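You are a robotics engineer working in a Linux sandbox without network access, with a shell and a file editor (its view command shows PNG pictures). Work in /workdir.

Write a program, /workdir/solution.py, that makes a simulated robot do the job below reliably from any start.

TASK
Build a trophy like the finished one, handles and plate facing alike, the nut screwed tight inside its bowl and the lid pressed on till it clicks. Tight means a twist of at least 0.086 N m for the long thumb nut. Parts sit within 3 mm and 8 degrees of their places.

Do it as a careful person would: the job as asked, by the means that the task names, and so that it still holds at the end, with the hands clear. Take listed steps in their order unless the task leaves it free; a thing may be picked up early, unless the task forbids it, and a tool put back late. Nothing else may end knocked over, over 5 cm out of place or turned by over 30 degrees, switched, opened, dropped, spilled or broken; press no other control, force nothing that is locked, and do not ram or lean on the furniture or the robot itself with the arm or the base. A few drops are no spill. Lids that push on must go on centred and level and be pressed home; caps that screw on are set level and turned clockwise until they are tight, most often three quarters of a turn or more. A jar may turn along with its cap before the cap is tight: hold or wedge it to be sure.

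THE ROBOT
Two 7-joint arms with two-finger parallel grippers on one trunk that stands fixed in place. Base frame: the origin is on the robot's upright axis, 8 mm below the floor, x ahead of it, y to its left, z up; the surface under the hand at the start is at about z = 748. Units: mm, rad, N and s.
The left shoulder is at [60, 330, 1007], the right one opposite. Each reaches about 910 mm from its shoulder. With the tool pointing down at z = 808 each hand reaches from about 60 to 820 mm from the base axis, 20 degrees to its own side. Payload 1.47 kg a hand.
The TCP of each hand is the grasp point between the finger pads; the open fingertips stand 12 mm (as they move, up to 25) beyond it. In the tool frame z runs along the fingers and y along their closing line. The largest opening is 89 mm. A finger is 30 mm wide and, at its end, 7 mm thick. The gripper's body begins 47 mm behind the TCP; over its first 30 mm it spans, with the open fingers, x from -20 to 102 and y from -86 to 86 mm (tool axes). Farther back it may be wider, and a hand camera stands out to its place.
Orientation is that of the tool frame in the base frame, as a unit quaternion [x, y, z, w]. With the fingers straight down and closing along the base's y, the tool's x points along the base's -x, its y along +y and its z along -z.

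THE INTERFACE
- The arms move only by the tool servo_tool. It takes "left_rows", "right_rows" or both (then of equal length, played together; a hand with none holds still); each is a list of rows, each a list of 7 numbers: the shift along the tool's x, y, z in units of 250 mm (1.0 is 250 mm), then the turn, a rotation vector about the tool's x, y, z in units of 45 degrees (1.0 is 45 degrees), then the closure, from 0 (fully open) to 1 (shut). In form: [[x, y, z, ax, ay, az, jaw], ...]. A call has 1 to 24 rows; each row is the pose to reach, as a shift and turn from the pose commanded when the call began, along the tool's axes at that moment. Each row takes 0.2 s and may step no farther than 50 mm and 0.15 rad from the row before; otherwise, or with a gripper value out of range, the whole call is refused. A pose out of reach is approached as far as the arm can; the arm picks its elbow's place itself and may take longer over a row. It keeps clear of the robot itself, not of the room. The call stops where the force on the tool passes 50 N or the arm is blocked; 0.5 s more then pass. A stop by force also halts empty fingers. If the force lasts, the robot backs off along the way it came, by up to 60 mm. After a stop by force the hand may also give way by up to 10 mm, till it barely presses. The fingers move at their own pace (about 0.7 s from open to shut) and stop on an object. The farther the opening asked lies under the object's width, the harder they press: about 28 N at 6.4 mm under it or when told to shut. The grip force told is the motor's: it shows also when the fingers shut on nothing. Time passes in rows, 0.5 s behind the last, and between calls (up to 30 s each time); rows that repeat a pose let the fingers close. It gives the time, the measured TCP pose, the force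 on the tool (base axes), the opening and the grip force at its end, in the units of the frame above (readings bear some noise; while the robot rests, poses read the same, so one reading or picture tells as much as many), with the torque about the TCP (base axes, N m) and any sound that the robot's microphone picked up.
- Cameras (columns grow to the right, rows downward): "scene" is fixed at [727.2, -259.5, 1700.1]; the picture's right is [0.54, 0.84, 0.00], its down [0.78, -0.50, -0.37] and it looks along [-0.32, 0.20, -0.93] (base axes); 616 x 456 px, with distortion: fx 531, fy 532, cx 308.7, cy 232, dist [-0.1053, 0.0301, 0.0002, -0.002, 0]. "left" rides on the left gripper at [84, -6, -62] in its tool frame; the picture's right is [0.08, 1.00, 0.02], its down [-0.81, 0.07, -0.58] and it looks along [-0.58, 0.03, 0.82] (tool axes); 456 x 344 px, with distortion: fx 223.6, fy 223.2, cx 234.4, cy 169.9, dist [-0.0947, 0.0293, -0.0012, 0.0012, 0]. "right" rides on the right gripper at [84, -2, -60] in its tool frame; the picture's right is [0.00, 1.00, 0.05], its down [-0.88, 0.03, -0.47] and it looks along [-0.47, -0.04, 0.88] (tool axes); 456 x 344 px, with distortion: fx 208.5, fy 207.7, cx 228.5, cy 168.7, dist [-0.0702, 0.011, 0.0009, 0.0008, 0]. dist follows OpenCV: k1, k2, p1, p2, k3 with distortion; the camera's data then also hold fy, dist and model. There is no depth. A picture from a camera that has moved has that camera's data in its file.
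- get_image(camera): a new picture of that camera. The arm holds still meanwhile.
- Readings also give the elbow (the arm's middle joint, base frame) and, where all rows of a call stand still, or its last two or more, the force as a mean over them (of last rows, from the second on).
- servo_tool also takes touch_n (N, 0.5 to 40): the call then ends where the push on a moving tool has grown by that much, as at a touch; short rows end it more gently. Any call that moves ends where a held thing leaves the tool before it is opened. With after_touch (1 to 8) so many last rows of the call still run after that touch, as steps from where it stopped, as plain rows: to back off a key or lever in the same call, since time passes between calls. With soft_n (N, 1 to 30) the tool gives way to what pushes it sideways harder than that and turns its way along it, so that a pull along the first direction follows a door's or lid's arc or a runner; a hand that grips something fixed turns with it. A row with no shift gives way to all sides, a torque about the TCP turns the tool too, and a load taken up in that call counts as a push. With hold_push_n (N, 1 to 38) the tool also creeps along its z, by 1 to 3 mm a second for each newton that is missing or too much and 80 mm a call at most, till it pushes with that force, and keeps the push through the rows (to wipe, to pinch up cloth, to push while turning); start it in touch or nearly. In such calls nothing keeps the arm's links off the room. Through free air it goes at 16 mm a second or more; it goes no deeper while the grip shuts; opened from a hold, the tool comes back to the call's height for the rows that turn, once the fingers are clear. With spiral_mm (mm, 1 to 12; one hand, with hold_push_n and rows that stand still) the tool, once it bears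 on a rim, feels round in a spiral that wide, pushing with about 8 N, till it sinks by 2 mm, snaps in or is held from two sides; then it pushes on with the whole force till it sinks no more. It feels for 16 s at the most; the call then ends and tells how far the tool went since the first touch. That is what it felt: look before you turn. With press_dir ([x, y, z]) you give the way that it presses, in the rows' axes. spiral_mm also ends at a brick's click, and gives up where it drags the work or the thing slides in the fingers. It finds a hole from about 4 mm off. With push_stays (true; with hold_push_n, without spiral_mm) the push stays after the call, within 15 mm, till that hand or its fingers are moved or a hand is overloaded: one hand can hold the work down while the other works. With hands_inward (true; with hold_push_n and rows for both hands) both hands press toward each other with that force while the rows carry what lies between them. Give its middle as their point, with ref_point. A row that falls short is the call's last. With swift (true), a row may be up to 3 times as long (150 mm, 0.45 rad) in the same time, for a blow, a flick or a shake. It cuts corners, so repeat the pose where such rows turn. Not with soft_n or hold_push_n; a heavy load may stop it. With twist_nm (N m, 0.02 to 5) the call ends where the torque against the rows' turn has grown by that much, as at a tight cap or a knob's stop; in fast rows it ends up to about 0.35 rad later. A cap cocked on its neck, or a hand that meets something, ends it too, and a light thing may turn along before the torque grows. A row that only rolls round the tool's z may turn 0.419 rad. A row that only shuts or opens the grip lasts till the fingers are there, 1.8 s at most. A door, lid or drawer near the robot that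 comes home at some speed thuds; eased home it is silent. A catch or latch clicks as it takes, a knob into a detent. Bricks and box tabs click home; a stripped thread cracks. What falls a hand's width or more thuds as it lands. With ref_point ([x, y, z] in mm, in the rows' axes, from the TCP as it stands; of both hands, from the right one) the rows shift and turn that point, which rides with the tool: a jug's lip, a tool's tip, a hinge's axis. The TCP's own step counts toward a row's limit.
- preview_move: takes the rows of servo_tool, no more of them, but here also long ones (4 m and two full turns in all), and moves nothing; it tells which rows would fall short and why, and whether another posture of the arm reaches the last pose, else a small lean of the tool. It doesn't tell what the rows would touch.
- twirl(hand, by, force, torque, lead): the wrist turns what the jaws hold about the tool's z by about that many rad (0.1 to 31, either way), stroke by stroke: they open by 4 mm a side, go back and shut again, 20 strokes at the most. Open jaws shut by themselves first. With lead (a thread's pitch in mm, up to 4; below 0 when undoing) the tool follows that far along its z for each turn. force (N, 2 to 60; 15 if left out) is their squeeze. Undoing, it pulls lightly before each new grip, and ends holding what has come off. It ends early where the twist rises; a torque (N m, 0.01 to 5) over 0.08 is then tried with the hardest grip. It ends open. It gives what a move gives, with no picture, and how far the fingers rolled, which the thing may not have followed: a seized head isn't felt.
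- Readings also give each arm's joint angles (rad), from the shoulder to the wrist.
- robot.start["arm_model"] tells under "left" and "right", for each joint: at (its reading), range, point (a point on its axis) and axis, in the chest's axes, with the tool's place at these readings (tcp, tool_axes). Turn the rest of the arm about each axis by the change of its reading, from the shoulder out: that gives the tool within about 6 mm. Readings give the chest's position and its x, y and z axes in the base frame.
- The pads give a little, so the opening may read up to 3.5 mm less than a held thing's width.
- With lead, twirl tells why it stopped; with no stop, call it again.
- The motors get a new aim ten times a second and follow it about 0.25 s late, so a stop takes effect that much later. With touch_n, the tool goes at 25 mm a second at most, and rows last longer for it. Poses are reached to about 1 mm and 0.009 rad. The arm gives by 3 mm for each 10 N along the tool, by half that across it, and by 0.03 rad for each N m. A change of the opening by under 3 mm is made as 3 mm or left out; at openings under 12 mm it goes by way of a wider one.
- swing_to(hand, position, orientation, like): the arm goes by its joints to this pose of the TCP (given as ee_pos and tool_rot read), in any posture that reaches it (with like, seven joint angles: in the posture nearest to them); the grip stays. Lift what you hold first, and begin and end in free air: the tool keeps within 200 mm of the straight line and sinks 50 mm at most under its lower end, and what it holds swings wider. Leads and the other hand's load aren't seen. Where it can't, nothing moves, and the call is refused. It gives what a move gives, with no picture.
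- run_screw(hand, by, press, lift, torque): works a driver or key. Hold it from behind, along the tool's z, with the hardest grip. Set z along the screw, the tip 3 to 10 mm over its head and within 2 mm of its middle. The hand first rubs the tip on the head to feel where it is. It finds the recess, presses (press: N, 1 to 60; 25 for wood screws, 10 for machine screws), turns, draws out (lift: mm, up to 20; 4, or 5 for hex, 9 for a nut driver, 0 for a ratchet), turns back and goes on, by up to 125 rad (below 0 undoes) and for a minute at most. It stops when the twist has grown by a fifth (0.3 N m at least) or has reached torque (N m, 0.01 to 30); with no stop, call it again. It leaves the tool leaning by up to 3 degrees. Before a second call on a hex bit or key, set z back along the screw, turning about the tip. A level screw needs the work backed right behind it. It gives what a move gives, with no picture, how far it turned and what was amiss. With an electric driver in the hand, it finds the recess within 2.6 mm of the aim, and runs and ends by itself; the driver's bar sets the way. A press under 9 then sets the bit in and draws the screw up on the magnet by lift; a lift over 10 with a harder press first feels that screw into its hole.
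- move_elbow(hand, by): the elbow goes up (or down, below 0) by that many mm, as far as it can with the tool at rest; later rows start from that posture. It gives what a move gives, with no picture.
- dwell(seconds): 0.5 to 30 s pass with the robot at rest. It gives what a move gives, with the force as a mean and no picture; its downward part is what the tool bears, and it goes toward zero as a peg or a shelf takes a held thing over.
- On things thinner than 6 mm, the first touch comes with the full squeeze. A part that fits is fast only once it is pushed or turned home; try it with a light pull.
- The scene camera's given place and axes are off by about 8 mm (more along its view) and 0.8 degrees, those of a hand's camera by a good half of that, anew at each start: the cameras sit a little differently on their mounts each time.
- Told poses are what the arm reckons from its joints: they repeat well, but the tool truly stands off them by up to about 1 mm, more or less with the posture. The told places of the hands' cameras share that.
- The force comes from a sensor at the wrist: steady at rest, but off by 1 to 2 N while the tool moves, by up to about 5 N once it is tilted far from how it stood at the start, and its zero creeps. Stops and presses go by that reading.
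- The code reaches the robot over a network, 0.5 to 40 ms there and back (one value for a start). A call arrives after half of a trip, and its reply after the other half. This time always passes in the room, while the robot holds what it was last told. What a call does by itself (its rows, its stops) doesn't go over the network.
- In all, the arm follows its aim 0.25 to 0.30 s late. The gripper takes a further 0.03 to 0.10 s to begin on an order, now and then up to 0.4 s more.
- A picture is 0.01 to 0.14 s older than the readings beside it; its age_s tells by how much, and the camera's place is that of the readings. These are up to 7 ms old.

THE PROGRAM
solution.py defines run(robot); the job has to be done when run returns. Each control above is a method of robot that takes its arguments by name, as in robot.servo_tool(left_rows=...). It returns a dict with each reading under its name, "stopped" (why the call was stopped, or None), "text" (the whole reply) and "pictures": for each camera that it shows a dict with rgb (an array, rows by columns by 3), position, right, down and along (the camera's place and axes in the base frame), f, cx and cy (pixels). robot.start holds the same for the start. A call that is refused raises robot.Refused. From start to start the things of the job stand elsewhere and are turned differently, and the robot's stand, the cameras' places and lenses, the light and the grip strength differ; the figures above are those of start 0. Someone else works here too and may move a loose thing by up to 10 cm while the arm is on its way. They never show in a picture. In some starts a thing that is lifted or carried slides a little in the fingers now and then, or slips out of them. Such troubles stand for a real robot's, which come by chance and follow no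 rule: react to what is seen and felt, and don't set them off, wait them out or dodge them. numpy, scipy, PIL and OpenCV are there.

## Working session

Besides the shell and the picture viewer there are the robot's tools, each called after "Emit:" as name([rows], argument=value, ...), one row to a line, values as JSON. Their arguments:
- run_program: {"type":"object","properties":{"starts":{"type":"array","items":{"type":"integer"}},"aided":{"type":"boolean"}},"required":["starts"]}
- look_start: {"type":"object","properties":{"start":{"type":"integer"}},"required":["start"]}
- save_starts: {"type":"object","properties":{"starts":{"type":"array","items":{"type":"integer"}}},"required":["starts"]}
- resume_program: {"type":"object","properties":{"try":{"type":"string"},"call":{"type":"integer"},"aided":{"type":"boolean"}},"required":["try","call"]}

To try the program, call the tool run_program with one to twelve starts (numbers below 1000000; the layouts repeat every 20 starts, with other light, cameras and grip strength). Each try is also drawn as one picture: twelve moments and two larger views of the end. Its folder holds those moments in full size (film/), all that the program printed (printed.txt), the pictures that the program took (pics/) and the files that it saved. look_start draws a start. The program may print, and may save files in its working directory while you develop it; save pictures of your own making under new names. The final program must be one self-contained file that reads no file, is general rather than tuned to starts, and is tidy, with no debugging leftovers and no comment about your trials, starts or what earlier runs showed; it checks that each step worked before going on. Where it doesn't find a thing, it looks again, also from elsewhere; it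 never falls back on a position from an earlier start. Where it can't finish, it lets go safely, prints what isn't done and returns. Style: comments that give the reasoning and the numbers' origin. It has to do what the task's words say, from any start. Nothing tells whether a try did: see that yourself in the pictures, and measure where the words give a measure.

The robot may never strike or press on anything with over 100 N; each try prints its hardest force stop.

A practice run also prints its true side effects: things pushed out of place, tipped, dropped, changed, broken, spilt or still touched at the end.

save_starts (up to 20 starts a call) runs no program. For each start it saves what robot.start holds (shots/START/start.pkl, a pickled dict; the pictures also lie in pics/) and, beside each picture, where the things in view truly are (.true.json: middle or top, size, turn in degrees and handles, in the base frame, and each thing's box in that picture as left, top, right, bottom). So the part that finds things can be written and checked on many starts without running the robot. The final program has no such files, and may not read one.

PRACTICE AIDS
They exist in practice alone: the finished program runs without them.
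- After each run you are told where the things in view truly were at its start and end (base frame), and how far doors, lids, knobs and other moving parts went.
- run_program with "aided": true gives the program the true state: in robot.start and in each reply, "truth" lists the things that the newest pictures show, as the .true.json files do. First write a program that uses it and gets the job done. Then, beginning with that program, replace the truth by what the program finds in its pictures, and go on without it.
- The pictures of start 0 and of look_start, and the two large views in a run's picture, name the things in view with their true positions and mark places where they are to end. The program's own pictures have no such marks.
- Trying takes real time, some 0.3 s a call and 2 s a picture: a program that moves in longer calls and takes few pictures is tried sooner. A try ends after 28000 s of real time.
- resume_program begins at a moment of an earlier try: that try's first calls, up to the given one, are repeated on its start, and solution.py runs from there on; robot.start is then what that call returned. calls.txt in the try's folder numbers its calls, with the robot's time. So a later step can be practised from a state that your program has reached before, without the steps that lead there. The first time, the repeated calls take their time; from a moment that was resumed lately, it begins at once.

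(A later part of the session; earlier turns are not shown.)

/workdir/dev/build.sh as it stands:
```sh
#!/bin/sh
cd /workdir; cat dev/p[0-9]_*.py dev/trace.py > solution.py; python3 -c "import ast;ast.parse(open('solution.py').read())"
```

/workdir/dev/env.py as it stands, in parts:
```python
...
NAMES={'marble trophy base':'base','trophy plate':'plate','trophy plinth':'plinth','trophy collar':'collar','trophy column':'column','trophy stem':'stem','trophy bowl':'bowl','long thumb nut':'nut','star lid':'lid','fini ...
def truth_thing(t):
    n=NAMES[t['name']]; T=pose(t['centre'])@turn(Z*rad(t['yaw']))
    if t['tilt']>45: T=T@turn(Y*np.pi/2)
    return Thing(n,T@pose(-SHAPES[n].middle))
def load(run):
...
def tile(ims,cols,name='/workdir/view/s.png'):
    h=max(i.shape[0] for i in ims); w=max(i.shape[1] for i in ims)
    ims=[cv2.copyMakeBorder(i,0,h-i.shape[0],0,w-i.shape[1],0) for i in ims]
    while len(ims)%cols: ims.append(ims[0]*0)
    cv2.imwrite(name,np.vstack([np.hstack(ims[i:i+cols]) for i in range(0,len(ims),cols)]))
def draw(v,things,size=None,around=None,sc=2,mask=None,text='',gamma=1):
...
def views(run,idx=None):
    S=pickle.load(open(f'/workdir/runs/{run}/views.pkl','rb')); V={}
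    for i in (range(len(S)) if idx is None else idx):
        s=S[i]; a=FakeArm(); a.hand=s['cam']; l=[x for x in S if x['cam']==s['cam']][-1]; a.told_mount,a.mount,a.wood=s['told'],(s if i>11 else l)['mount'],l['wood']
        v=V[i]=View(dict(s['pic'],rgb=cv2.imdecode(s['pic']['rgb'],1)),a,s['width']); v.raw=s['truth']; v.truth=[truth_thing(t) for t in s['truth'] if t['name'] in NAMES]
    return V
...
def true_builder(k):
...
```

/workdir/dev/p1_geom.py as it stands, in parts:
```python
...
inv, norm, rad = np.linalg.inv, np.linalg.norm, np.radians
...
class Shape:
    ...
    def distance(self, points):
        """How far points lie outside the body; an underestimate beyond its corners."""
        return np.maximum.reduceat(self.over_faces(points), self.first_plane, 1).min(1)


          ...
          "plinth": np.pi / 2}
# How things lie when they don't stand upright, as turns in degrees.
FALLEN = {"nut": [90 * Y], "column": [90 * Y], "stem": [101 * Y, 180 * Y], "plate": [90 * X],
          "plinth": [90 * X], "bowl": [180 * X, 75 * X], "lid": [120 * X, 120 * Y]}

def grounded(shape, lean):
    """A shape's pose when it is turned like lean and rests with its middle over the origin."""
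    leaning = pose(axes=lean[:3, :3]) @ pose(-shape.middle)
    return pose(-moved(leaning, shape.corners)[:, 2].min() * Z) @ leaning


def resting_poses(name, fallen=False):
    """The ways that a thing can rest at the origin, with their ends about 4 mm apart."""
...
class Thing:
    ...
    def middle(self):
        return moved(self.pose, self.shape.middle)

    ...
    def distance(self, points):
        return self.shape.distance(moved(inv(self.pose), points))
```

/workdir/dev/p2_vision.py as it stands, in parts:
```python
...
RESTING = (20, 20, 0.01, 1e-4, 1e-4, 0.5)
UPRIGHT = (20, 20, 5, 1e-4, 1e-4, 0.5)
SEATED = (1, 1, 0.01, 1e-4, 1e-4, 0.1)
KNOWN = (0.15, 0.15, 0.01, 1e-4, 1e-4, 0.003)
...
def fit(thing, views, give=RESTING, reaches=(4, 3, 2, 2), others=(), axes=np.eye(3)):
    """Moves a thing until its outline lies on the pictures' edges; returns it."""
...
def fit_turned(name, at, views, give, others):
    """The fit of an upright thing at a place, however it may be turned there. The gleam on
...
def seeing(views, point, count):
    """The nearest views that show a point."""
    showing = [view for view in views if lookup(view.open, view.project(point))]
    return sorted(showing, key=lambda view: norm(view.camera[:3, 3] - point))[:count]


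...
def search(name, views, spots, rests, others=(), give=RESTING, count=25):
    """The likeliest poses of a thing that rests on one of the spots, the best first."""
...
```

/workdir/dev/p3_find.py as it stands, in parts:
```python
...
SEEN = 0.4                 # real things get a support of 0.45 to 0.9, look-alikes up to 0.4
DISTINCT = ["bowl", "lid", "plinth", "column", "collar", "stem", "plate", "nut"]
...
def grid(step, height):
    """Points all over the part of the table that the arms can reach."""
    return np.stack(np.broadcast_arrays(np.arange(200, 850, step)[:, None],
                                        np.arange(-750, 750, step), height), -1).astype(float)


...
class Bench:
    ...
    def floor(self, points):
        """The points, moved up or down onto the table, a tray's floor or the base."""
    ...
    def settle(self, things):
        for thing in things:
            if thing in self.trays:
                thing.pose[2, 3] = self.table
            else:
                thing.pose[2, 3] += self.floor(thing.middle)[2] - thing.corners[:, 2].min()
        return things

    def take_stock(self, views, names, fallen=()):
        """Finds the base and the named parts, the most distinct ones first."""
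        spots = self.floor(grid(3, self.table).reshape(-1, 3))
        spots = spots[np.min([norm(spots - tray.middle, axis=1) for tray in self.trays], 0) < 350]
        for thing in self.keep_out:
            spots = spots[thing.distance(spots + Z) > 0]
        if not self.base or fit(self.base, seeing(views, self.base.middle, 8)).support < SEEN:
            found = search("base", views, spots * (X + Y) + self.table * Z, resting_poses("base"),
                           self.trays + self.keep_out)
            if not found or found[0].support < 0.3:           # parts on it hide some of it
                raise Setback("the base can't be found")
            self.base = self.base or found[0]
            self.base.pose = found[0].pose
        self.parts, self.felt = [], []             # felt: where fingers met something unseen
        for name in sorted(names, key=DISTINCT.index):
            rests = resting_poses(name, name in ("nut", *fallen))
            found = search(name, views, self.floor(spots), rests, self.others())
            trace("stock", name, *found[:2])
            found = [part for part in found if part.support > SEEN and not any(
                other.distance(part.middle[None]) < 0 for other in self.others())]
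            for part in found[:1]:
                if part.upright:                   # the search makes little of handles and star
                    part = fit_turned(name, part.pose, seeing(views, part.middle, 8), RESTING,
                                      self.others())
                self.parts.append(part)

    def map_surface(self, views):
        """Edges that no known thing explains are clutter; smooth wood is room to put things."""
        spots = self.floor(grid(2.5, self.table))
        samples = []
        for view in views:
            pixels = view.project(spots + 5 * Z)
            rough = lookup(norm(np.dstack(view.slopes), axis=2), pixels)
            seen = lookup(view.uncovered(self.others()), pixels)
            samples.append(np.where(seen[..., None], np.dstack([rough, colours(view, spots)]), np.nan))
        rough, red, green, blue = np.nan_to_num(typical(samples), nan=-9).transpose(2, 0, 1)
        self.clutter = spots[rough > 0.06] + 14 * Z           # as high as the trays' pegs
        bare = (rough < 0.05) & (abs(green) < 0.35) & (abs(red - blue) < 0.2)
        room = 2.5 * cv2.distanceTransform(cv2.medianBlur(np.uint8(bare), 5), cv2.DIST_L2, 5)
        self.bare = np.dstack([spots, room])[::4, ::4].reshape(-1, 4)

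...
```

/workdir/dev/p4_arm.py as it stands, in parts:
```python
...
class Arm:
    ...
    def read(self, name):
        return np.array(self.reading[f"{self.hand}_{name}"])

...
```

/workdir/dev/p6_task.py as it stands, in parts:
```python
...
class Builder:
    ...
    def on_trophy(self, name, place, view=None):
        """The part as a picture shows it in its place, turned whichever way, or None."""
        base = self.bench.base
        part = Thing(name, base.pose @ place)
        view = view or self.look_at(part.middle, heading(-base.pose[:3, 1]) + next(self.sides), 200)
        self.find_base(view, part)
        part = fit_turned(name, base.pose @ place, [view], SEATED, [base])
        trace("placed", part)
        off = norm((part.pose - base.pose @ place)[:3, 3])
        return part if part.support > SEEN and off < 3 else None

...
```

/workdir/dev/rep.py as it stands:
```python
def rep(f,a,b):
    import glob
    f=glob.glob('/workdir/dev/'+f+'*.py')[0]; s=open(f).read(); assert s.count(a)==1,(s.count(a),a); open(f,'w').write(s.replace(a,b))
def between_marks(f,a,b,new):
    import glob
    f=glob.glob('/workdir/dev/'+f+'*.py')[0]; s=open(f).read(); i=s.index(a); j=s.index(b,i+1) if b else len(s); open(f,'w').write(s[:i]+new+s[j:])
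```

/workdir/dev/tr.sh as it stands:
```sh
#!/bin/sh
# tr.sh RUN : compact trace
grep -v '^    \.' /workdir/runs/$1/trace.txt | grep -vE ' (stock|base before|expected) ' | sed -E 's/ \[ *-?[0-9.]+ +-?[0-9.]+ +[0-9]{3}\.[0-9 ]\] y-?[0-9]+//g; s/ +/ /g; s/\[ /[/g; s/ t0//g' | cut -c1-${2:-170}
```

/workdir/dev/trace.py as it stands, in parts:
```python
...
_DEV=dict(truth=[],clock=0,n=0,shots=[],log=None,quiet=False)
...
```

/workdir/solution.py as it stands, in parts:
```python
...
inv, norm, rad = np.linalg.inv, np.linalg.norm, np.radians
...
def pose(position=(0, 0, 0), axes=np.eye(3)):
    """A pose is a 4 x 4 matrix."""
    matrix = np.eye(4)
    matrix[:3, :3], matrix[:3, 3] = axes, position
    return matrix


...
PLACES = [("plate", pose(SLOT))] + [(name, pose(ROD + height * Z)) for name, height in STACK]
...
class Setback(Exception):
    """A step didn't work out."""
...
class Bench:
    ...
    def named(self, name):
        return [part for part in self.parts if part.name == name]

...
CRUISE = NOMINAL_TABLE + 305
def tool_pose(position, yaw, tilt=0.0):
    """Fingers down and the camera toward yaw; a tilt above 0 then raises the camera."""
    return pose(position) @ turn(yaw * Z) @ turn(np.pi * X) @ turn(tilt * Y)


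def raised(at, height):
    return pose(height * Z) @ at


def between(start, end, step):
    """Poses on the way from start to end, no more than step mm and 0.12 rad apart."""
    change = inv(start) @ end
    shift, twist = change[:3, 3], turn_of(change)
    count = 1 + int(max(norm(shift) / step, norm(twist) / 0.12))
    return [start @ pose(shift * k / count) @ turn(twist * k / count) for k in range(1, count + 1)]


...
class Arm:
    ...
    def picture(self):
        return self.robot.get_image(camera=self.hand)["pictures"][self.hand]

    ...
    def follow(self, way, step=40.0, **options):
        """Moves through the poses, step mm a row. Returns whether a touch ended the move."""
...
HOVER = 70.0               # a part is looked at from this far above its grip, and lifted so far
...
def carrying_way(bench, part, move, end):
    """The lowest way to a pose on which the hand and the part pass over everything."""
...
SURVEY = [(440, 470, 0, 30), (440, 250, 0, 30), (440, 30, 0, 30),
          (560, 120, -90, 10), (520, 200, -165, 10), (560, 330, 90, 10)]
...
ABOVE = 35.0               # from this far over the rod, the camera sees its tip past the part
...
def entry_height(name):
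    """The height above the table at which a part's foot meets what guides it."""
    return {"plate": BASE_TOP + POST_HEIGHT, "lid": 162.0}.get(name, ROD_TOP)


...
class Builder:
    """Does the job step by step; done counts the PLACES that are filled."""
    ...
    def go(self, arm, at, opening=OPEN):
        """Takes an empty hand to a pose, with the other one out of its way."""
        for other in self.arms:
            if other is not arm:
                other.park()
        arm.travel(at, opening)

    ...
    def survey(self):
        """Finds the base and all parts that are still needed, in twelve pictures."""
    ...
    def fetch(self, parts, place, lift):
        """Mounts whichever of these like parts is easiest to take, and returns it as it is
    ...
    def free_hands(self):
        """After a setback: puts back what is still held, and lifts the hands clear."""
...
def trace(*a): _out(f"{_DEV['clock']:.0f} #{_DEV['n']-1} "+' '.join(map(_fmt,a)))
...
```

View /workdir/view/s.png

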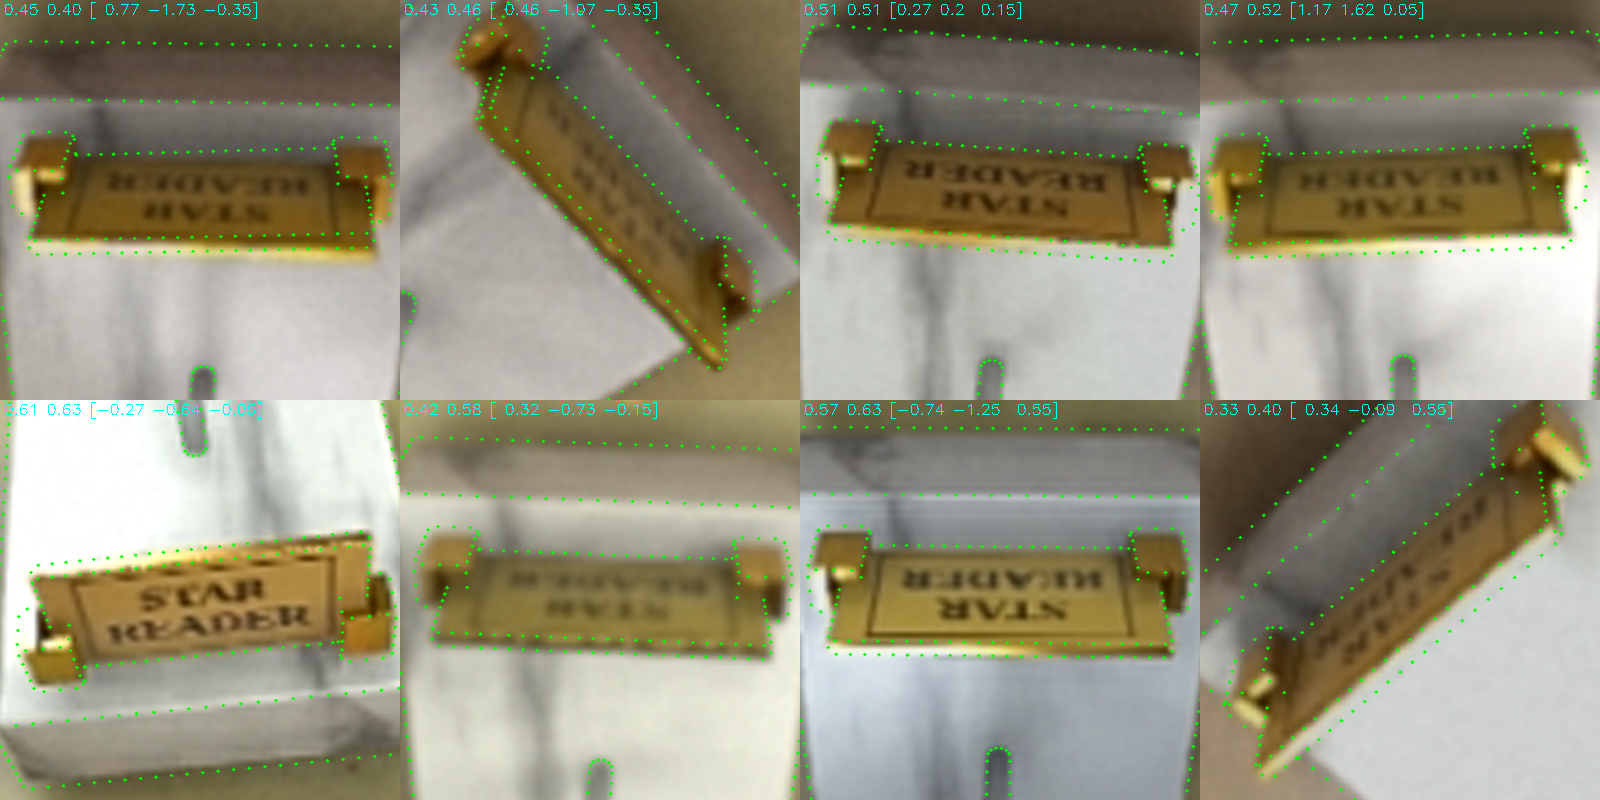

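```bash
cd /workdir && python3 - <<'E'
import sys; sys.path.insert(0,'/workdir/dev')
from rep import *
rep('p6','''        part = fit_turned(name, base.pose @ place, [view], SEATED, [base])
''','''        if name == "plate":                    # its slot leaves it no turn
            fit(part, [view], SEATED, others=[base])
        else:
            part = fit_turned(name, part.pose, [view], SEATED, [base])
''')
E
for f in $(grep -l 'left the tool' runs/*/trace.txt); do echo $f; grep -B5 -m1 'left the tool' $f | sed -E 's/q\[[^]]*\]//; s/ +/ /g' | cut -c1-130; done; sh dev/tr.sh 019_start47 120 | grep -A8 'left the tool'
```

```text
runs/015_start0/trace.txt
 . 102.9 l [ 499. -174.8 840.4] e[0. 0.3 0.7] r2 F[ 0. 0. -0.4] w18.9 
 . 105.8 l [ 499.4 -175.1 795.3] e[0.4 0. 0.6] r3 F[ 0.2 -0.1 0. ] w18.9 ['touch_n'] 
 . 107.5 l [ 499.4 -175.1 795.3] e[0.4 0. 0.6] r3 F[0. 0. 0.] w2.6 
108 #14 gripped 2.60
 . 108.8 l [ 499.2 -175.1 809.6] e[ 0.2 0. -0.1] r2 F[ 0. -0.2 -0.4] w2.6 
 . 110.0 l [ 498.8 -175. 864.4] e[-0.2 0.1 -0.3] r2 F[-0.3 -0.1 0.2] w0.0 ['stopped in row 3 (left hand): the held thing left the 
runs/018_start58/trace.txt
85 #13 confirm <base 0.78 [695.8 -94.8 816.2] y-59 t0 E[-0.2 -0.8 -0.8] t0 dy-0>
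 . 85.7 r [707.8 -87.4 895.3] e[ 0. 0. -0.2] r7 F[1.1 0.7 0.1] w5.9 
86 #13 gripped 5.90 21.0
 . 87.0 r [708.5 -87.8 909.7] e[ 0.7 -0.4 -0.8] r7 F[ 0.1 0.1 -7.9] w5.9 
 . 88.0 r [708.3 -87.1 925. ] e[ 0.5 0.3 -0.5] r4 F[-0.2 0.1 -8.2] w5.9 
 . 92.0 r [ 690.3 -117.1 925.4] e[ 0.1 0.2 -0.1] r5 F[-0.1 0. -0.2] w0.0 ['stopped in row 17 (right hand): the held thing left the
runs/019_start47/trace.txt
 . 103.8 l [ 539.5 -117.2 792.9] e[ 0.3 -0.3 0.3] r6 F[-0.2 0.2 -0.2] w18.3 ['touch_n'] 
104 #15 confirm <plate 0.68 [ 542.6 -116.7 759.1] y-188 t0 E[-0.4 0.3 0.1] t0 dy0>
 . 104.8 l [ 539.3 -117. 792.5] e[ 0.1 -0.1 -0.1] r7 F[-0.3 0.4 -0.3] w2.5 
105 #15 gripped 2.50 24.7
 . 106.0 l [ 539.1 -116.7 808.3] e[-0.1 0.2 0.7] r6 F[ 0. 0.4 -0.7] w2.5 
 . 107.3 l [ 538.8 -116.7 860.9] e[-0.4 0.2 -1.7] r7 F[ 0. 0.2 -0.6] w0.0 ['stopped in row 4 (left hand): the held thing left the 
107 #15 SETBACK stopped in row 4 (left hand): the held thing left the tool; the commanded pose is now the measured one
152 #27 SURVEY 739.13 <tray 0.68 E[0.7 0. -2.6] dy0> <tray 0.66 E[-11.1 405. -2.6] dy-14> <base 0.78 E[0.4 0.2 0.5] dy0>
196 #29 confirm <plate 0.65 E[-0.8 0.3 0.1] dy-1>
196 #29 inspect [11.5 3. ] <plate 0.71 E[-0.8 0.3 0.1] dy-0>
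196 #29 MOVE <plate 0.71 E[-0.8 0.3 0.1] dy-0> left 14.50 0.00 19
196 #29 FAULT plate unseen and off 6
206 #30 confirm <plate 0.77 E[-0.4 0.4 0.1] dy-1>
212 #31 confirm <plate 0.78 E[-1. 0.2 0.2] dy-0>
213 #31 gripped 2.50 24.9
```

```bash
cd /workdir && cat > dev/f_dropall.py <<'E'

# ---- experiment: drop every part on its way, then survey
def _thread(self,part,move,place):
    arm=move.arm; entry=entry_height(part.name)-place[2,3]
    way=carrying_way(self.bench,part,move,raised(self.bench.base.pose@place@move.twin@move.hold,entry+ABOVE))
    poses=[at for ends in zip([arm.aim]+way,way) for at in between(*ends,30)]
    k=int(_RNG.uniform(0,1)**2*len(poses)*0.9); arm.follow(poses[:k+1],30); arm.opening=max(move.width+4,12)
    trace('DROP',part.name,k,len(poses),(arm.aim@inv(move.hold))[2,3]-self.bench.table)
    self.held=None; arm.follow(poses[k:k+4],30); raise Setback('dropped')
Builder.thread=_thread
def _run(robot):
    global _RNG
    B=Builder(robot); B.survey(); _RNG=np.random.default_rng(int(B.bench.table*1000))
    for name,place in PLACES:
        try:
            for _ in range(2): B.fetch(B.bench.named(name),place,HOVER)
        except (Setback,IndexError) as e:
            trace('SETBACK',e); B.free_hands()
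    for _ in range(2):
        stops=np.add(SURVEY,next(B.elsewhere))
        for arm in B.arms:
            for x,y,yaw,tilt in stops: B.go(arm,tool_pose((x,arm.side*y,CRUISE),arm.side*rad(yaw),rad(tilt))); arm.picture()
E
sh dev/build.sh && cat dev/f_dropall.py >> solution.py
```

```text
(no output)
```

Emit:
run_program(starts=[28,29,31,3,5,57], aided=true)

```text
start 28: the program ran to its end; ended at 385 s after 210 calls; force stops 0; side effects: none; picture: runs/020_start28/film.png
truly, at the start (base frame, mm): marble trophy base middle [545.0, -130.0, 808.0], turned 159.0 degrees; trophy plate middle [555.0, 18.0, 754.0], turned -165.0 degrees; trophy plinth middle [551.0, 128.0, 745.0], turned 72.0 degrees; trophy collar middle [477.0, 132.0, 742.0], turned 94.0 degrees; trophy column middle [455.0, 67.0, 759.0], turned -116.0 degrees; trophy collar middle [399.0, -243.0, 742.0], turned 140.0 degrees; trophy stem middle [374.0, -316.0, 750.0], turned -71.0 degrees; trophy bowl middle [473.0, -240.0, 756.0], turned -141.0 degrees; long thumb nut middle [427.0, -372.0, 746.0], turned 180.0 degrees; star lid middle [419.0, -479.0, 764.0], turned 175.0 degrees; blue trophy parts tray middle [426.0, -303.0, 741.0], turned -97.0 degrees; red trophy parts tray middle [517.0, 85.0, 743.0], turned -102.0 degrees; paint brush middle [568.0, -373.0, 739.0], turned 91.0 degrees; finished trophy middle [574.0, 284.0, 843.0], turned -130.0 degrees; paint brush middle [603.0, -362.0, 739.0], turned 82.0 degrees; wooden door plaque middle [700.0, -332.0, 740.0], turned 94.0 degrees
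truly, at the end (base frame, mm): marble trophy base middle [545.0, -130.0, 808.0], turned 159.0 degrees; trophy plate middle [562.0, -82.0, 780.0], turned 162.0 degrees; trophy plinth middle [577.0, 50.0, 757.0], turned 70.0 degrees; trophy collar middle [515.0, 54.0, 742.0], turned 0.0 degrees; trophy column middle [476.0, 40.0, 753.0], turned -143.0 degrees; trophy collar middle [398.0, -243.0, 742.0], turned 133.0 degrees; trophy stem middle [380.0, -313.0, 750.0], turned -45.0 degrees; trophy bowl middle [479.0, -230.0, 756.0], turned -159.0 degrees; long thumb nut middle [455.0, -315.0, 746.0], turned 110.0 degrees; star lid middle [551.0, -227.0, 764.0], turned 82.0 degrees; paint brush middle [568.0, -373.0, 739.0], turned 91.0 degrees; paint brush middle [603.0, -362.0, 739.0], turned 82.0 degrees; blue trophy parts tray middle [426.0, -303.0, 741.0], turned -97.0 degrees; wooden door plaque middle [700.0, -332.0, 740.0], turned 94.0 degrees; ink pad middle [668.0, -487.0, 741.0], turned 102.0 degrees; award card middle [731.0, -123.0, 736.0], turned -97.0 degrees
truly, parts that move: glue gun stand switch turns from -12 (shut) to 12 (open) degrees: -12 at the start, -12 to -12 on the way, -12 at the end
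clock 385 real 588 pics 58

start 29: the program ran to its end; ended at 403 s after 214 calls; force stops 0; side effects: trophy collar on the floor; picture: runs/020_start29/film.png
truly, at the start (base frame, mm): marble trophy base middle [569.0, -12.0, 808.0], turned 134.0 degrees; trophy plate middle [569.0, 169.0, 754.0], turned 87.0 degrees; trophy plinth middle [631.0, 241.0, 745.0], turned 118.0 degrees; trophy collar middle [558.0, 274.0, 742.0], turned 71.0 degrees; trophy column middle [517.0, 221.0, 759.0], turned -132.0 degrees; trophy collar middle [476.0, -148.0, 742.0], turned 87.0 degrees; trophy stem middle [491.0, -198.0, 750.0], turned 51.0 degrees; trophy bowl middle [557.0, -150.0, 756.0], turned 127.0 degrees; long thumb nut middle [479.0, -377.0, 742.0], turned 122.0 degrees; star lid middle [532.0, -253.0, 768.0], turned 85.0 degrees; blue trophy parts tray middle [511.0, -209.0, 741.0], turned -86.0 degrees; paint brush middle [647.0, -254.0, 739.0], turned 80.0 degrees; paint brush middle [672.0, -258.0, 739.0], turned 83.0 degrees; red trophy parts tray middle [563.0, 216.0, 743.0], turned -121.0 degrees; blunt pencil middle [558.0, -494.0, 738.0], turned 81.0 degrees; blunt pencil middle [638.0, -526.0, 738.0], turned 79.0 degrees
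truly, at the end (base frame, mm): marble trophy base middle [569.0, -12.0, 808.0], turned 134.0 degrees; trophy plate middle [554.0, 80.0, 744.0], turned 54.0 degrees; trophy plinth middle [637.0, 240.0, 750.0], turned 118.0 degrees; trophy collar middle [587.0, 141.0, 742.0], turned -20.0 degrees; trophy column middle [518.0, 36.0, 749.0], turned 58.0 degrees; trophy stem middle [447.0, -187.0, 751.0], turned 142.0 degrees; trophy bowl middle [558.0, -150.0, 756.0], turned 127.0 degrees; long thumb nut middle [480.0, -379.0, 742.0], turned 31.0 degrees; star lid middle [618.0, -61.0, 751.0], turned 115.0 degrees; blue trophy parts tray middle [511.0, -209.0, 741.0], turned -86.0 degrees; paint brush middle [647.0, -254.0, 739.0], turned 80.0 degrees; paint brush middle [672.0, -258.0, 739.0], turned 83.0 degrees; blunt pencil middle [558.0, -494.0, 738.0], turned 81.0 degrees; ink pad middle [748.0, -411.0, 741.0], turned 82.0 degrees; wooden door plaque middle [766.0, -206.0, 740.0], turned 84.0 degrees; blunt pencil middle [638.0, -526.0, 738.0], turned 79.0 degrees
truly, parts that move: sharpener crank turns from 0 (shut) to 360 (open) degrees: -0 at the start, -0 to -0 on the way, -0 at the end; shavings drawer slides from 0 (shut) to 60 (open) mm: 0 at the start, 0 to 0 on the way, 0 at the end
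clock 403 real 603 pics 58

start 31: the program ran to its end; ended at 380 s after 213 calls; force stops 0; side effects: trophy nut on the floor; picture: runs/020_start31/film.png
truly, at the start (base frame, mm): marble trophy base middle [548.0, -127.0, 815.0], turned -1.0 degrees; trophy plate middle [625.0, -394.0, 760.0], turned -11.0 degrees; trophy plinth middle [624.0, -292.0, 751.0], turned -85.0 degrees; trophy collar middle [562.0, -267.0, 748.0], turned 96.0 degrees; trophy column middle [560.0, -354.0, 765.0], turned 39.0 degrees; trophy collar middle [531.0, 133.0, 748.0], turned -96.0 degrees; trophy stem middle [515.0, 78.0, 756.0], turned 60.0 degrees; trophy bowl middle [616.0, 138.0, 762.0], turned 70.0 degrees; long thumb nut middle [601.0, -500.0, 748.0], turned 112.0 degrees; star lid middle [594.0, 8.0, 775.0], turned -34.0 degrees; blue trophy parts tray middle [572.0, 73.0, 747.0], turned -97.0 degrees; red trophy parts tray middle [592.0, -329.0, 749.0], turned -97.0 degrees; paint brush middle [716.0, -364.0, 746.0], turned 89.0 degrees; blunt pencil middle [667.0, -658.0, 744.0], turned 67.0 degrees
truly, at the end (base frame, mm): marble trophy base middle [548.0, -127.0, 815.0], turned -1.0 degrees; trophy plate middle [617.0, -392.0, 753.0], turned 11.0 degrees; trophy plinth middle [698.0, -168.0, 747.0], turned 149.0 degrees; trophy collar middle [562.0, -266.0, 748.0], turned 90.0 degrees; trophy column middle [560.0, -355.0, 765.0], turned 44.0 degrees; trophy collar middle [532.0, 121.0, 748.0], turned -88.0 degrees; trophy stem middle [520.0, 65.0, 756.0], turned 58.0 degrees; trophy bowl middle [617.0, 140.0, 762.0], turned 65.0 degrees; star lid middle [637.0, 83.0, 765.0], turned 109.0 degrees; red trophy parts tray middle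 [592.0, -329.0, 749.0], turned -97.0 degrees; paint brush middle [716.0, -364.0, 746.0], turned 89.0 degrees; paint brush middle [770.0, -338.0, 746.0], turned 89.0 degrees; wooden door plaque middle [863.0, -304.0, 746.0], turned 99.0 degrees
clock 380 real 565 pics 58

start 3: the program ran to its end; ended at 366 s after 208 calls; force stops 0; side effects: none; picture: runs/020_start3/film.png
truly, at the start (base frame, mm): marble trophy base middle [489.0, -22.0, 810.0], turned 56.0 degrees; trophy plate middle [561.0, 132.0, 756.0], turned -178.0 degrees; trophy plinth middle [585.0, 246.0, 747.0], turned -167.0 degrees; trophy collar middle [515.0, 227.0, 744.0], turned -12.0 degrees; trophy column middle [503.0, 161.0, 761.0], turned -114.0 degrees; trophy collar middle [489.0, -156.0, 744.0], turned 25.0 degrees; trophy stem middle [466.0, -250.0, 752.0], turned -5.0 degrees; trophy bowl middle [560.0, -184.0, 758.0], turned 128.0 degrees; long thumb nut middle [522.0, -390.0, 744.0], turned 167.0 degrees; star lid middle [533.0, -318.0, 770.0], turned -102.0 degrees; blue trophy parts tray middle [517.0, -241.0, 743.0], turned -102.0 degrees; red trophy parts tray middle [539.0, 188.0, 745.0], turned -100.0 degrees; paint brush middle [639.0, -262.0, 741.0], turned 85.0 degrees; paint brush middle [664.0, -264.0, 741.0], turned 88.0 degrees; finished trophy middle [638.0, 430.0, 845.0], turned -106.0 degrees
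truly, at the end (base frame, mm): marble trophy base middle [489.0, -22.0, 810.0], turned 56.0 degrees; trophy plate middle [563.0, 148.0, 741.0], turned 168.0 degrees; trophy plinth middle [585.0, 247.0, 747.0], turned -166.0 degrees; trophy collar middle [515.0, 229.0, 744.0], turned -16.0 degrees; trophy column middle [465.0, 129.0, 755.0], turned 154.0 degrees; trophy collar middle [496.0, -158.0, 744.0], turned 22.0 degrees; trophy stem middle [481.0, -206.0, 752.0], turned 64.0 degrees; trophy bowl middle [561.0, -184.0, 758.0], turned 129.0 degrees; long thumb nut middle [497.0, -330.0, 753.0], turned 38.0 degrees; star lid middle [533.0, -317.0, 770.0], turned -102.0 degrees; blue trophy parts tray middle [517.0, -241.0, 743.0], turned -102.0 degrees; paint brush middle [639.0, -262.0, 741.0], turned 85.0 degrees; paint brush middle [664.0, -264.0, 741.0], turned 88.0 degrees; blunt pencil middle [580.0, -536.0, 740.0], turned 49.0 degrees; wooden door plaque middle [782.0, -263.0, 742.0], turned 76.0 degrees; blunt pencil middle [653.0, -534.0, 740.0], turned 84.0 degrees
truly, parts that move: shavings drawer slides from 0 (shut) to 60 (open) mm: 0 at the start, 0 to 0 on the way, 0 at the end
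clock 366 real 588 pics 58

start 5: the program ran to its end; ended at 347 s after 190 calls; force stops 0; side effects: none; picture: runs/020_start5/film.png
truly, at the start (base frame, mm): marble trophy base middle [513.0, 73.0, 820.0], turned 11.0 degrees; trophy plate middle [482.0, -158.0, 766.0], turned -53.0 degrees; trophy plinth middle [463.0, -77.0, 757.0], turned -80.0 degrees; trophy collar middle [380.0, -102.0, 754.0], turned 22.0 degrees; trophy column middle [396.0, -152.0, 771.0], turned 7.0 degrees; trophy collar middle [449.0, 353.0, 754.0], turned -71.0 degrees; trophy stem middle [452.0, 261.0, 762.0], turned -172.0 degrees; trophy bowl middle [503.0, 315.0, 768.0], turned 118.0 degrees; long thumb nut middle [436.0, -279.0, 754.0], turned -177.0 degrees; star lid middle [508.0, -304.0, 776.0], turned 159.0 degrees; blue trophy parts tray middle [480.0, 280.0, 753.0], turned -97.0 degrees; red trophy parts tray middle [442.0, -122.0, 755.0], turned -82.0 degrees; paint brush middle [579.0, -219.0, 751.0], turned 99.0 degrees; paint brush middle [630.0, -179.0, 751.0], turned 86.0 degrees; blunt pencil middle [548.0, -464.0, 750.0], turned 58.0 degrees; blunt pencil middle [609.0, -448.0, 750.0], turned 82.0 degrees
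truly, at the end (base frame, mm): marble trophy base middle [513.0, 73.0, 820.0], turned 11.0 degrees; trophy plate middle [522.0, 4.0, 762.0], turned 3.0 degrees; trophy plinth middle [463.0, -79.0, 757.0], turned -80.0 degrees; trophy collar middle [380.0, -102.0, 754.0], turned 22.0 degrees; trophy column middle [395.0, -152.0, 771.0], turned 1.0 degrees; trophy collar middle [448.0, 351.0, 754.0], turned -72.0 degrees; trophy stem middle [453.0, 260.0, 762.0], turned -157.0 degrees; trophy bowl middle [525.0, 245.0, 768.0], turned 91.0 degrees; long thumb nut middle [436.0, -279.0, 754.0], turned -177.0 degrees; star lid middle [489.0, -393.0, 762.0], turned -171.0 degrees; paint brush middle [579.0, -219.0, 751.0], turned 99.0 degrees; paint brush middle [630.0, -179.0, 751.0], turned 86.0 degrees; blunt pencil middle [609.0, -448.0, 750.0], turned 82.0 degrees; blunt pencil middle [548.0, -464.0, 750.0], turned 58.0 degrees; blunt pencil middle [631.0, -451.0, 750.0], turned 85.0 degrees; blunt pencil middle [653.0, -454.0, 750.0], turned 88.0 degrees
truly, parts that move: glue gun stand switch turns from -12 (shut) to 12 (open) degrees: -12 at the start, -12 to -12 on the way, -12 at the end; shavings drawer slides from 0 (shut) to 60 (open) mm: 0 at the start, 0 to 0 on the way, 0 at the end; sharpener crank turns from 0 (shut) to 360 (open) degrees: -0 at the start, -0 to -0 on the way, -0 at the end
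clock 347 real 523 pics 53

start 57: the program ran to its end; ended at 361 s after 195 calls; force stops 0; side effects: none; picture: runs/020_start57/film.png
truly, at the start (base frame, mm): marble trophy base middle [563.0, -82.0, 817.0], turned -114.0 degrees; trophy plate middle [556.0, 91.0, 763.0], turned -76.0 degrees; trophy plinth middle [558.0, 184.0, 754.0], turned -5.0 degrees; trophy collar middle [472.0, 171.0, 751.0], turned 75.0 degrees; trophy column middle [512.0, 97.0, 768.0], turned -180.0 degrees; trophy collar middle [397.0, -211.0, 751.0], turned -109.0 degrees; trophy stem middle [384.0, -267.0, 759.0], turned 85.0 degrees; trophy bowl middle [457.0, -246.0, 765.0], turned -77.0 degrees; long thumb nut middle [425.0, -348.0, 755.0], turned 148.0 degrees; star lid middle [471.0, -447.0, 773.0], turned -153.0 degrees; blue trophy parts tray middle [441.0, -273.0, 750.0], turned -98.0 degrees; red trophy parts tray middle [538.0, 133.0, 752.0], turned -82.0 degrees; paint brush middle [634.0, -355.0, 748.0], turned 81.0 degrees; paint brush middle [663.0, -327.0, 748.0], turned 84.0 degrees
truly, at the end (base frame, mm): marble trophy base middle [563.0, -82.0, 817.0], turned -114.0 degrees; trophy plate middle [569.0, 89.0, 756.0], turned -82.0 degrees; trophy plinth middle [560.0, 184.0, 754.0], turned -4.0 degrees; trophy collar middle [471.0, 170.0, 751.0], turned 86.0 degrees; trophy column middle [522.0, 62.0, 762.0], turned -164.0 degrees; trophy collar middle [460.0, -219.0, 751.0], turned -141.0 degrees; trophy stem middle [423.0, -240.0, 760.0], turned 10.0 degrees; trophy bowl middle [470.0, -360.0, 774.0], turned -50.0 degrees; long thumb nut middle [421.0, -355.0, 755.0], turned -123.0 degrees; star lid middle [595.0,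 -315.0, 760.0], turned -80.0 degrees; blue trophy parts tray middle [441.0, -273.0, 750.0], turned -98.0 degrees; paint brush middle [636.0, -355.0, 748.0], turned 81.0 degrees; paint brush middle [663.0, -327.0, 748.0], turned 84.0 degrees; wooden door plaque middle [776.0, -266.0, 749.0], turned 67.0 degrees; ink pad middle [753.0, -447.0, 750.0], turned 46.0 degrees; blunt pencil middle [580.0, -573.0, 747.0], turned 70.0 degrees
clock 361 real 557 pics 56
```

```bash
cd /workdir && cat > dev/t31.py <<'E'
"the fallen parts"
exec(open('/workdir/dev/env.py').read())
ims=[]
for run in sys.argv[1:]:
    T=open(f'runs/{run}/trace.txt').read(); n=len(pickle.load(open(f'runs/{run}/views.pkl','rb'))); V=list(views(run,range(n-24,n)).values())
    raw={(t['name'],tuple(t['centre'])):t for v in V for t in v.raw if NAMES.get(t['name']) in DISTINCT}
    H={m[1]:m[2] for m in re.finditer(r'DROP (\w+) \d+ \d+ (\d+)',T)}
    print(run,' '.join(f"{NAMES[t['name']]}:h{H.get(NAMES[t['name']])}/t{t['tilt']:.0f}" for t in sorted(raw.values(),key=lambda t:t['name'])))
    for t in raw.values():
        if t['tilt']>3 and not (abs(t['tilt']-90)<2 and NAMES[t['name']] in('nut','column')) and t['tilt']<178:
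            c=np.array(t['centre']); v=seeing(V,c,4)[-1]
            ims.append(draw(v,[],size=260,around=np.array([c+28,c-28,c+(28,-28,0),c+(-28,28,0)]),text=f"{run[9:]} {NAMES[t['name']]} {t['tilt']}"))
tile(ims,6)
E
python3 dev/t31.py $(cd runs; ls -d 020*)
```

```text
020_start28 nut:hNone/t90 lid:h197/t0 bowl:h147/t0 collar:h183/t0 collar:h183/t0 column:h110/t90 plate:h81/t0 plinth:h183/t6 stem:h92/t0
020_start29 nut:h164/t90 lid:h196/t115 bowl:h147/t0 collar:h183/t0 collar:h183/t0 column:h183/t90 plate:h81/t89 plinth:h92/t8 stem:h183/t105
020_start3 nut:h199/t107 lid:h89/t0 bowl:h128/t0 collar:h165/t0 collar:h165/t0 column:h183/t90 plate:h90/t90 plinth:h110/t0 stem:h183/t0
020_start31 nut:h179/t90 lid:h196/t125 bowl:h128/t0 collar:h92/t0 collar:h92/t0 column:h92/t0 plate:h81/t61 plinth:h184/t0 stem:h92/t0
020_start5 nut:hNone/t90 lid:h85/t116 bowl:h183/t0 collar:h183/t0 collar:h183/t0 column:h92/t0 plate:h81/t0 plinth:h110/t0 stem:h128/t0
020_start57 nut:hNone/t90 lid:h197/t115 bowl:h183/t160 collar:h183/t0 collar:h183/t0 column:h147/t90 plate:h106/t61 plinth:h128/t0 stem:h183/t105
```

View /workdir/view/s.png

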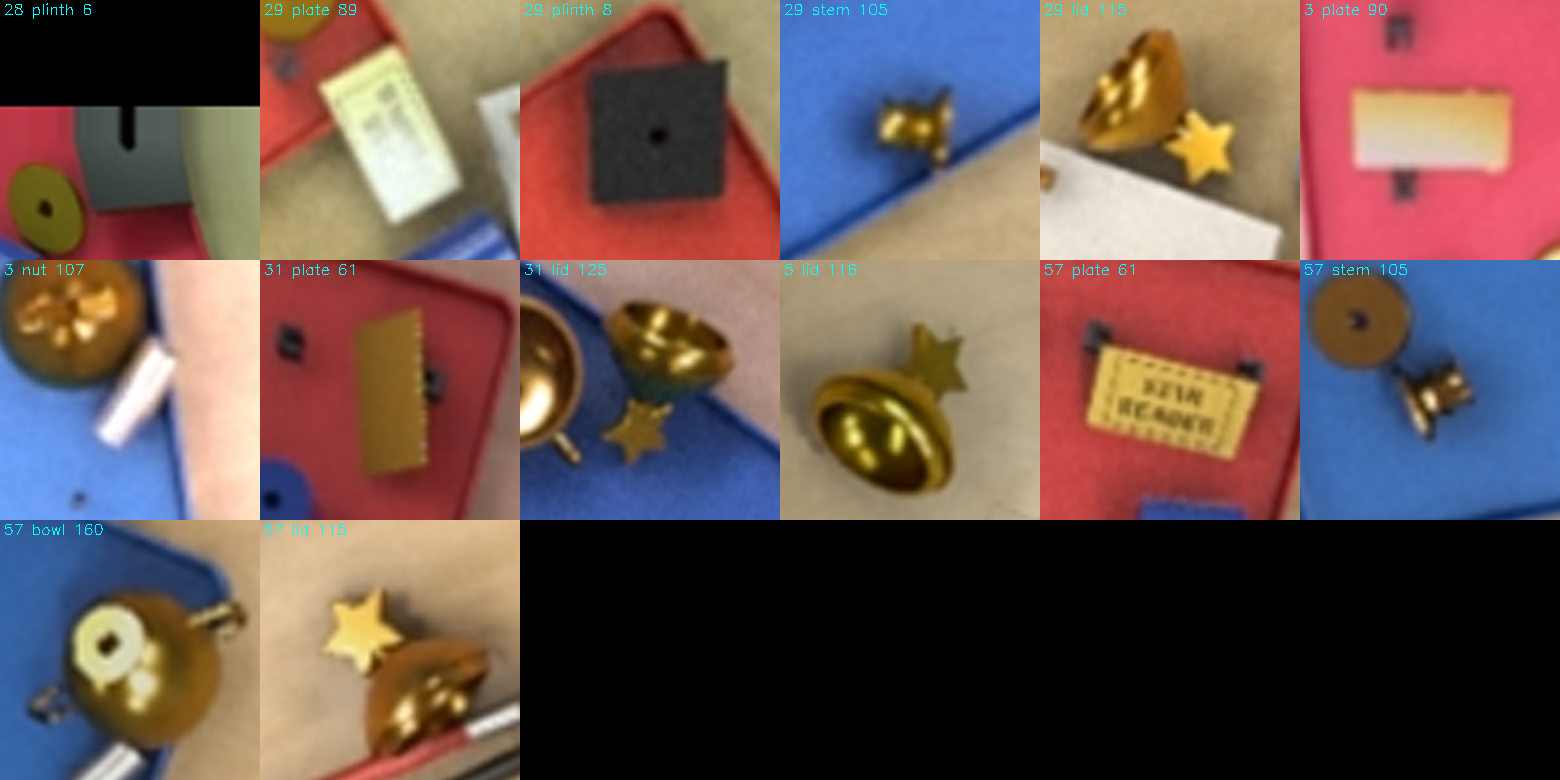

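```bash
cd /workdir && python3 - <<'E'
import sys; sys.path.insert(0,'/workdir/dev')
from rep import *
between_marks('p1','FALLEN = ','\n\n\ndef grounded','''FALLEN = {"nut": [90 * Y], "column": [90 * Y], "stem": [104 * Y, 180 * Y],
          "plate": [90 * X, 61 * X], "lid": [115 * X], "bowl": [180 * X]}''')
rep('p1',"# How things lie when they don't stand upright, as turns in degrees.","# How things lie when they don't stand upright, as turns in degrees; 61 is against a peg.")
rep('p2','SEATED = ','PROPPED = (20, 20, 10, 0.3, 0.3, 0.5)\nSEATED = ')
between_marks('p3','            rests = resting_poses(name, name in ("nut", *fallen))','    def map_surface','''            self.parts += self.find_part(name, views, self.floor(spots), name in fallen)

    def find_part(self, name, views, spots, fallen):
        """A list of the one best match or of none. A part that fell may be propped up."""
        others, rests = self.others(), resting_poses(name, fallen or name == "nut")
        found = search(name, views, spots, rests, others)
        for part in search(name, views, spots + 5 * Z, rests, others, PROPPED) if fallen else ():
            part.support -= 0.1                    # what its freedom alone gains
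            found.append(part)
        trace("stock", name, *sorted(found, key=lambda part: -part.support)[:2])
        found = [part for part in found if part.support > SEEN
                 and all(other.distance(part.middle[None]) > 0 for other in others)]
        if not found:
            return []
        part = max(found, key=lambda part: part.support)
        if part.upright:                           # the search makes little of handles and star
            part = fit_turned(name, part.pose, seeing(views, part.middle, 8), RESTING, others)
        return [part]

''')
E
cat > dev/t32.py <<'E'
"finding the fallen parts"
exec(open('/workdir/dev/env.py').read())
from multiprocessing import Pool
cv2.setNumThreads(1)
def one(run):
    out=[]; res=[]
    n=len(pickle.load(open(f'runs/{run}/views.pkl','rb'))); V=list(views(run,range(n-24,n-12)).values())
    raw=list({(t['name'],tuple(t['centre'])):t for v in V for t in v.raw if t['name'] in NAMES}.values()); _DEV['truth']=raw
    B=true_builder(int(run.split('start')[1])%20); b=B.bench; b.table=float(re.search(r'SURVEY (\S+)',open(f'runs/{run}/trace.txt').read())[1]); b.base.pose[2,3]=b.table; b.settle(b.trays)
    spots = b.floor(grid(3, b.table).reshape(-1, 3)); spots = spots[np.min([norm(spots - tray.middle, axis=1) for tray in b.trays], 0) < 350]
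    for k in b.keep_out: spots=spots[k.distance(spots+Z)>0]
    global trace
    trace=lambda *a:out.append(run[9:]+' '+re.sub(r' +',' ',re.sub(r' \[[^\]]*\] y-?\d+','',' '.join(map(_fmt,a[2:])))))
    for t in raw:
        name=NAMES[t['name']]
        if name in DISTINCT and (name=='plate' or t['tilt']>3 and not(name=='nut' and abs(t['tilt']-90)<2)):
            b.parts=[truth_thing(x) for x in raw if x is not t and NAMES[x['name']] in DISTINCT and x['tilt']<10]; t0=time.time()
            f=b.find_part(name,V,spots,True); out[-1]+=f' {len(f)} {time.time()-t0:.0f}s'
            if f and norm(f[0].middle-t['centre'])<8: res.append((run,name,f[0].pose,b.table))
    return out,res
R=[]
for o,r in Pool(2).imap(one,sys.argv[1:]): print('\n'.join(o),flush=True); R+=r
pickle.dump(R,open('dev/fallen.pkl','wb'))
E
export OMP_NUM_THREADS=1 OPENBLAS_NUM_THREADS=1; time python3 dev/t32.py $(cd runs; ls -d 020*)
```

```text
28 <plate 0.33 t104 E[ 124.93 -207.22 -32.68] t0 dy-154> <plate 0.30 t85 E[ 112.45 -222.75 -34.34] t0 dy-110> 0 49s
28 <plinth 0.54 t4 E[ 0.06 -0.3 -1.51] t6 dy0> <plinth 0.39 t0 E[ 0.04 -1.26 -12.41] t6 dy1> 1 8s
28 <column 0.74 t90 E[-0.06 0.31 0.19] t90> <column 0.67 t90 E[-0.18 0.34 0.51] t90> 1 17s
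29 <plate 0.58 t87 E[ 1.26 -0.08 -0.17] t89 dy107> <plate 0.54 t90 E[ 0.06 0.02 -8.23] t89 dy-106> 1 53s
29 <plinth 0.69 t9 E[ 1.65 -0.91 0.71] t8 dy0> <plinth 0.56 t0 E[ 1.69 -0.01 -4.73] t8 dy1> 1 8s
29 <column 0.71 t90 E[ 1.18 -1.42 0.87] t90> <column 0.62 t87 E[ 1.68 -1.59 1.98] t90> 1 19s
29 <stem 0.28 t180 E[193.1 127.44 -4.73] t105> <stem 0.26 t104 E[199.55 132.59 -2.09] t105> 0 18s
29 <lid 0.43 t115 E[ 0.99 -0.71 -0.67] t115 dy2> <lid 0.30 t113 E[0.75 0.62 3.26] t115 dy23> 1 48s
3 <plate 0.73 t90 E[ 0.39 0.12 -0.2 ] t90 dy-79> <plate 0.64 t91 E[0.38 0.25 0.71] t90 dy-62> 1 49s
3 <column 0.68 t90 E[-0.66 -0.2 -0.1 ] t90> <column 0.59 t91 E[-0.64 -0.27 0.23] t90> 1 17s
3 <nut 0.44 t90 E[-2.17 0.95 -5.7 ] t107> <nut 0.44 t97 E[ 1.27 1. -0.01] t107> 1 13s
31 <plate 0.75 t61 E[ 0.49 -0.19 -0.14] t61 dy1> <plate 0.63 t58 E[ 0.44 -0.03 0.01] t61 dy3> 1 46s
31 <lid 0.27 t115 E[ 0.65 1.38 -0.36] t125 dy4> <lid 0.26 t115 E[ 3. 3.4 -5.15] t125 dy-7> 0 41s
5 <plate 0.40 t61 E[ 172.88 -138.34 -7.31] t0 dy-60> <plate 0.38 t90 E[180.74 434.04 -14.88] t0 dy138> 0 42s
5 <lid 0.54 t115 E[ 0.48 -2.36 -0.32] t116 dy10> <lid 0.47 t112 E[ 0.72 -0.86 5.05] t116 dy8> 1 37s
57 <plate 0.87 t61 E[-0.23 -0.93 0.09] t61 dy-180> <plate 0.78 t64 E[-0.41 -0.69 1.48] t61 dy179> 1 45s
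57 <column 0.76 t90 E[-0.8 -1.19 0.62] t90> <column 0.66 t92 E[-0.68 -1.41 1.43] t90> 1 16s
57 <stem 0.49 t104 E[0.36 0.68 1.66] t105> <stem 0.32 t104 E[146.06 327.01 1.66] t105> 1 15s
57 <bowl 0.35 t180 E[-4.01 -6.52 -8.98] t160 dy-0> <bowl 0.33 t177 E[-2.9 -3.9 -2. ] t160 dy-1> 0 36s
57 <lid 0.48 t115 E[ 0.37 0.09 -0.92] t115 dy4> <lid 0.36 t114 E[ 0.48 -0.13 1.06] t115 dy-22> 1 41s
real	6m25.996s
user	10m16.928s
sys	0m0.479s
```

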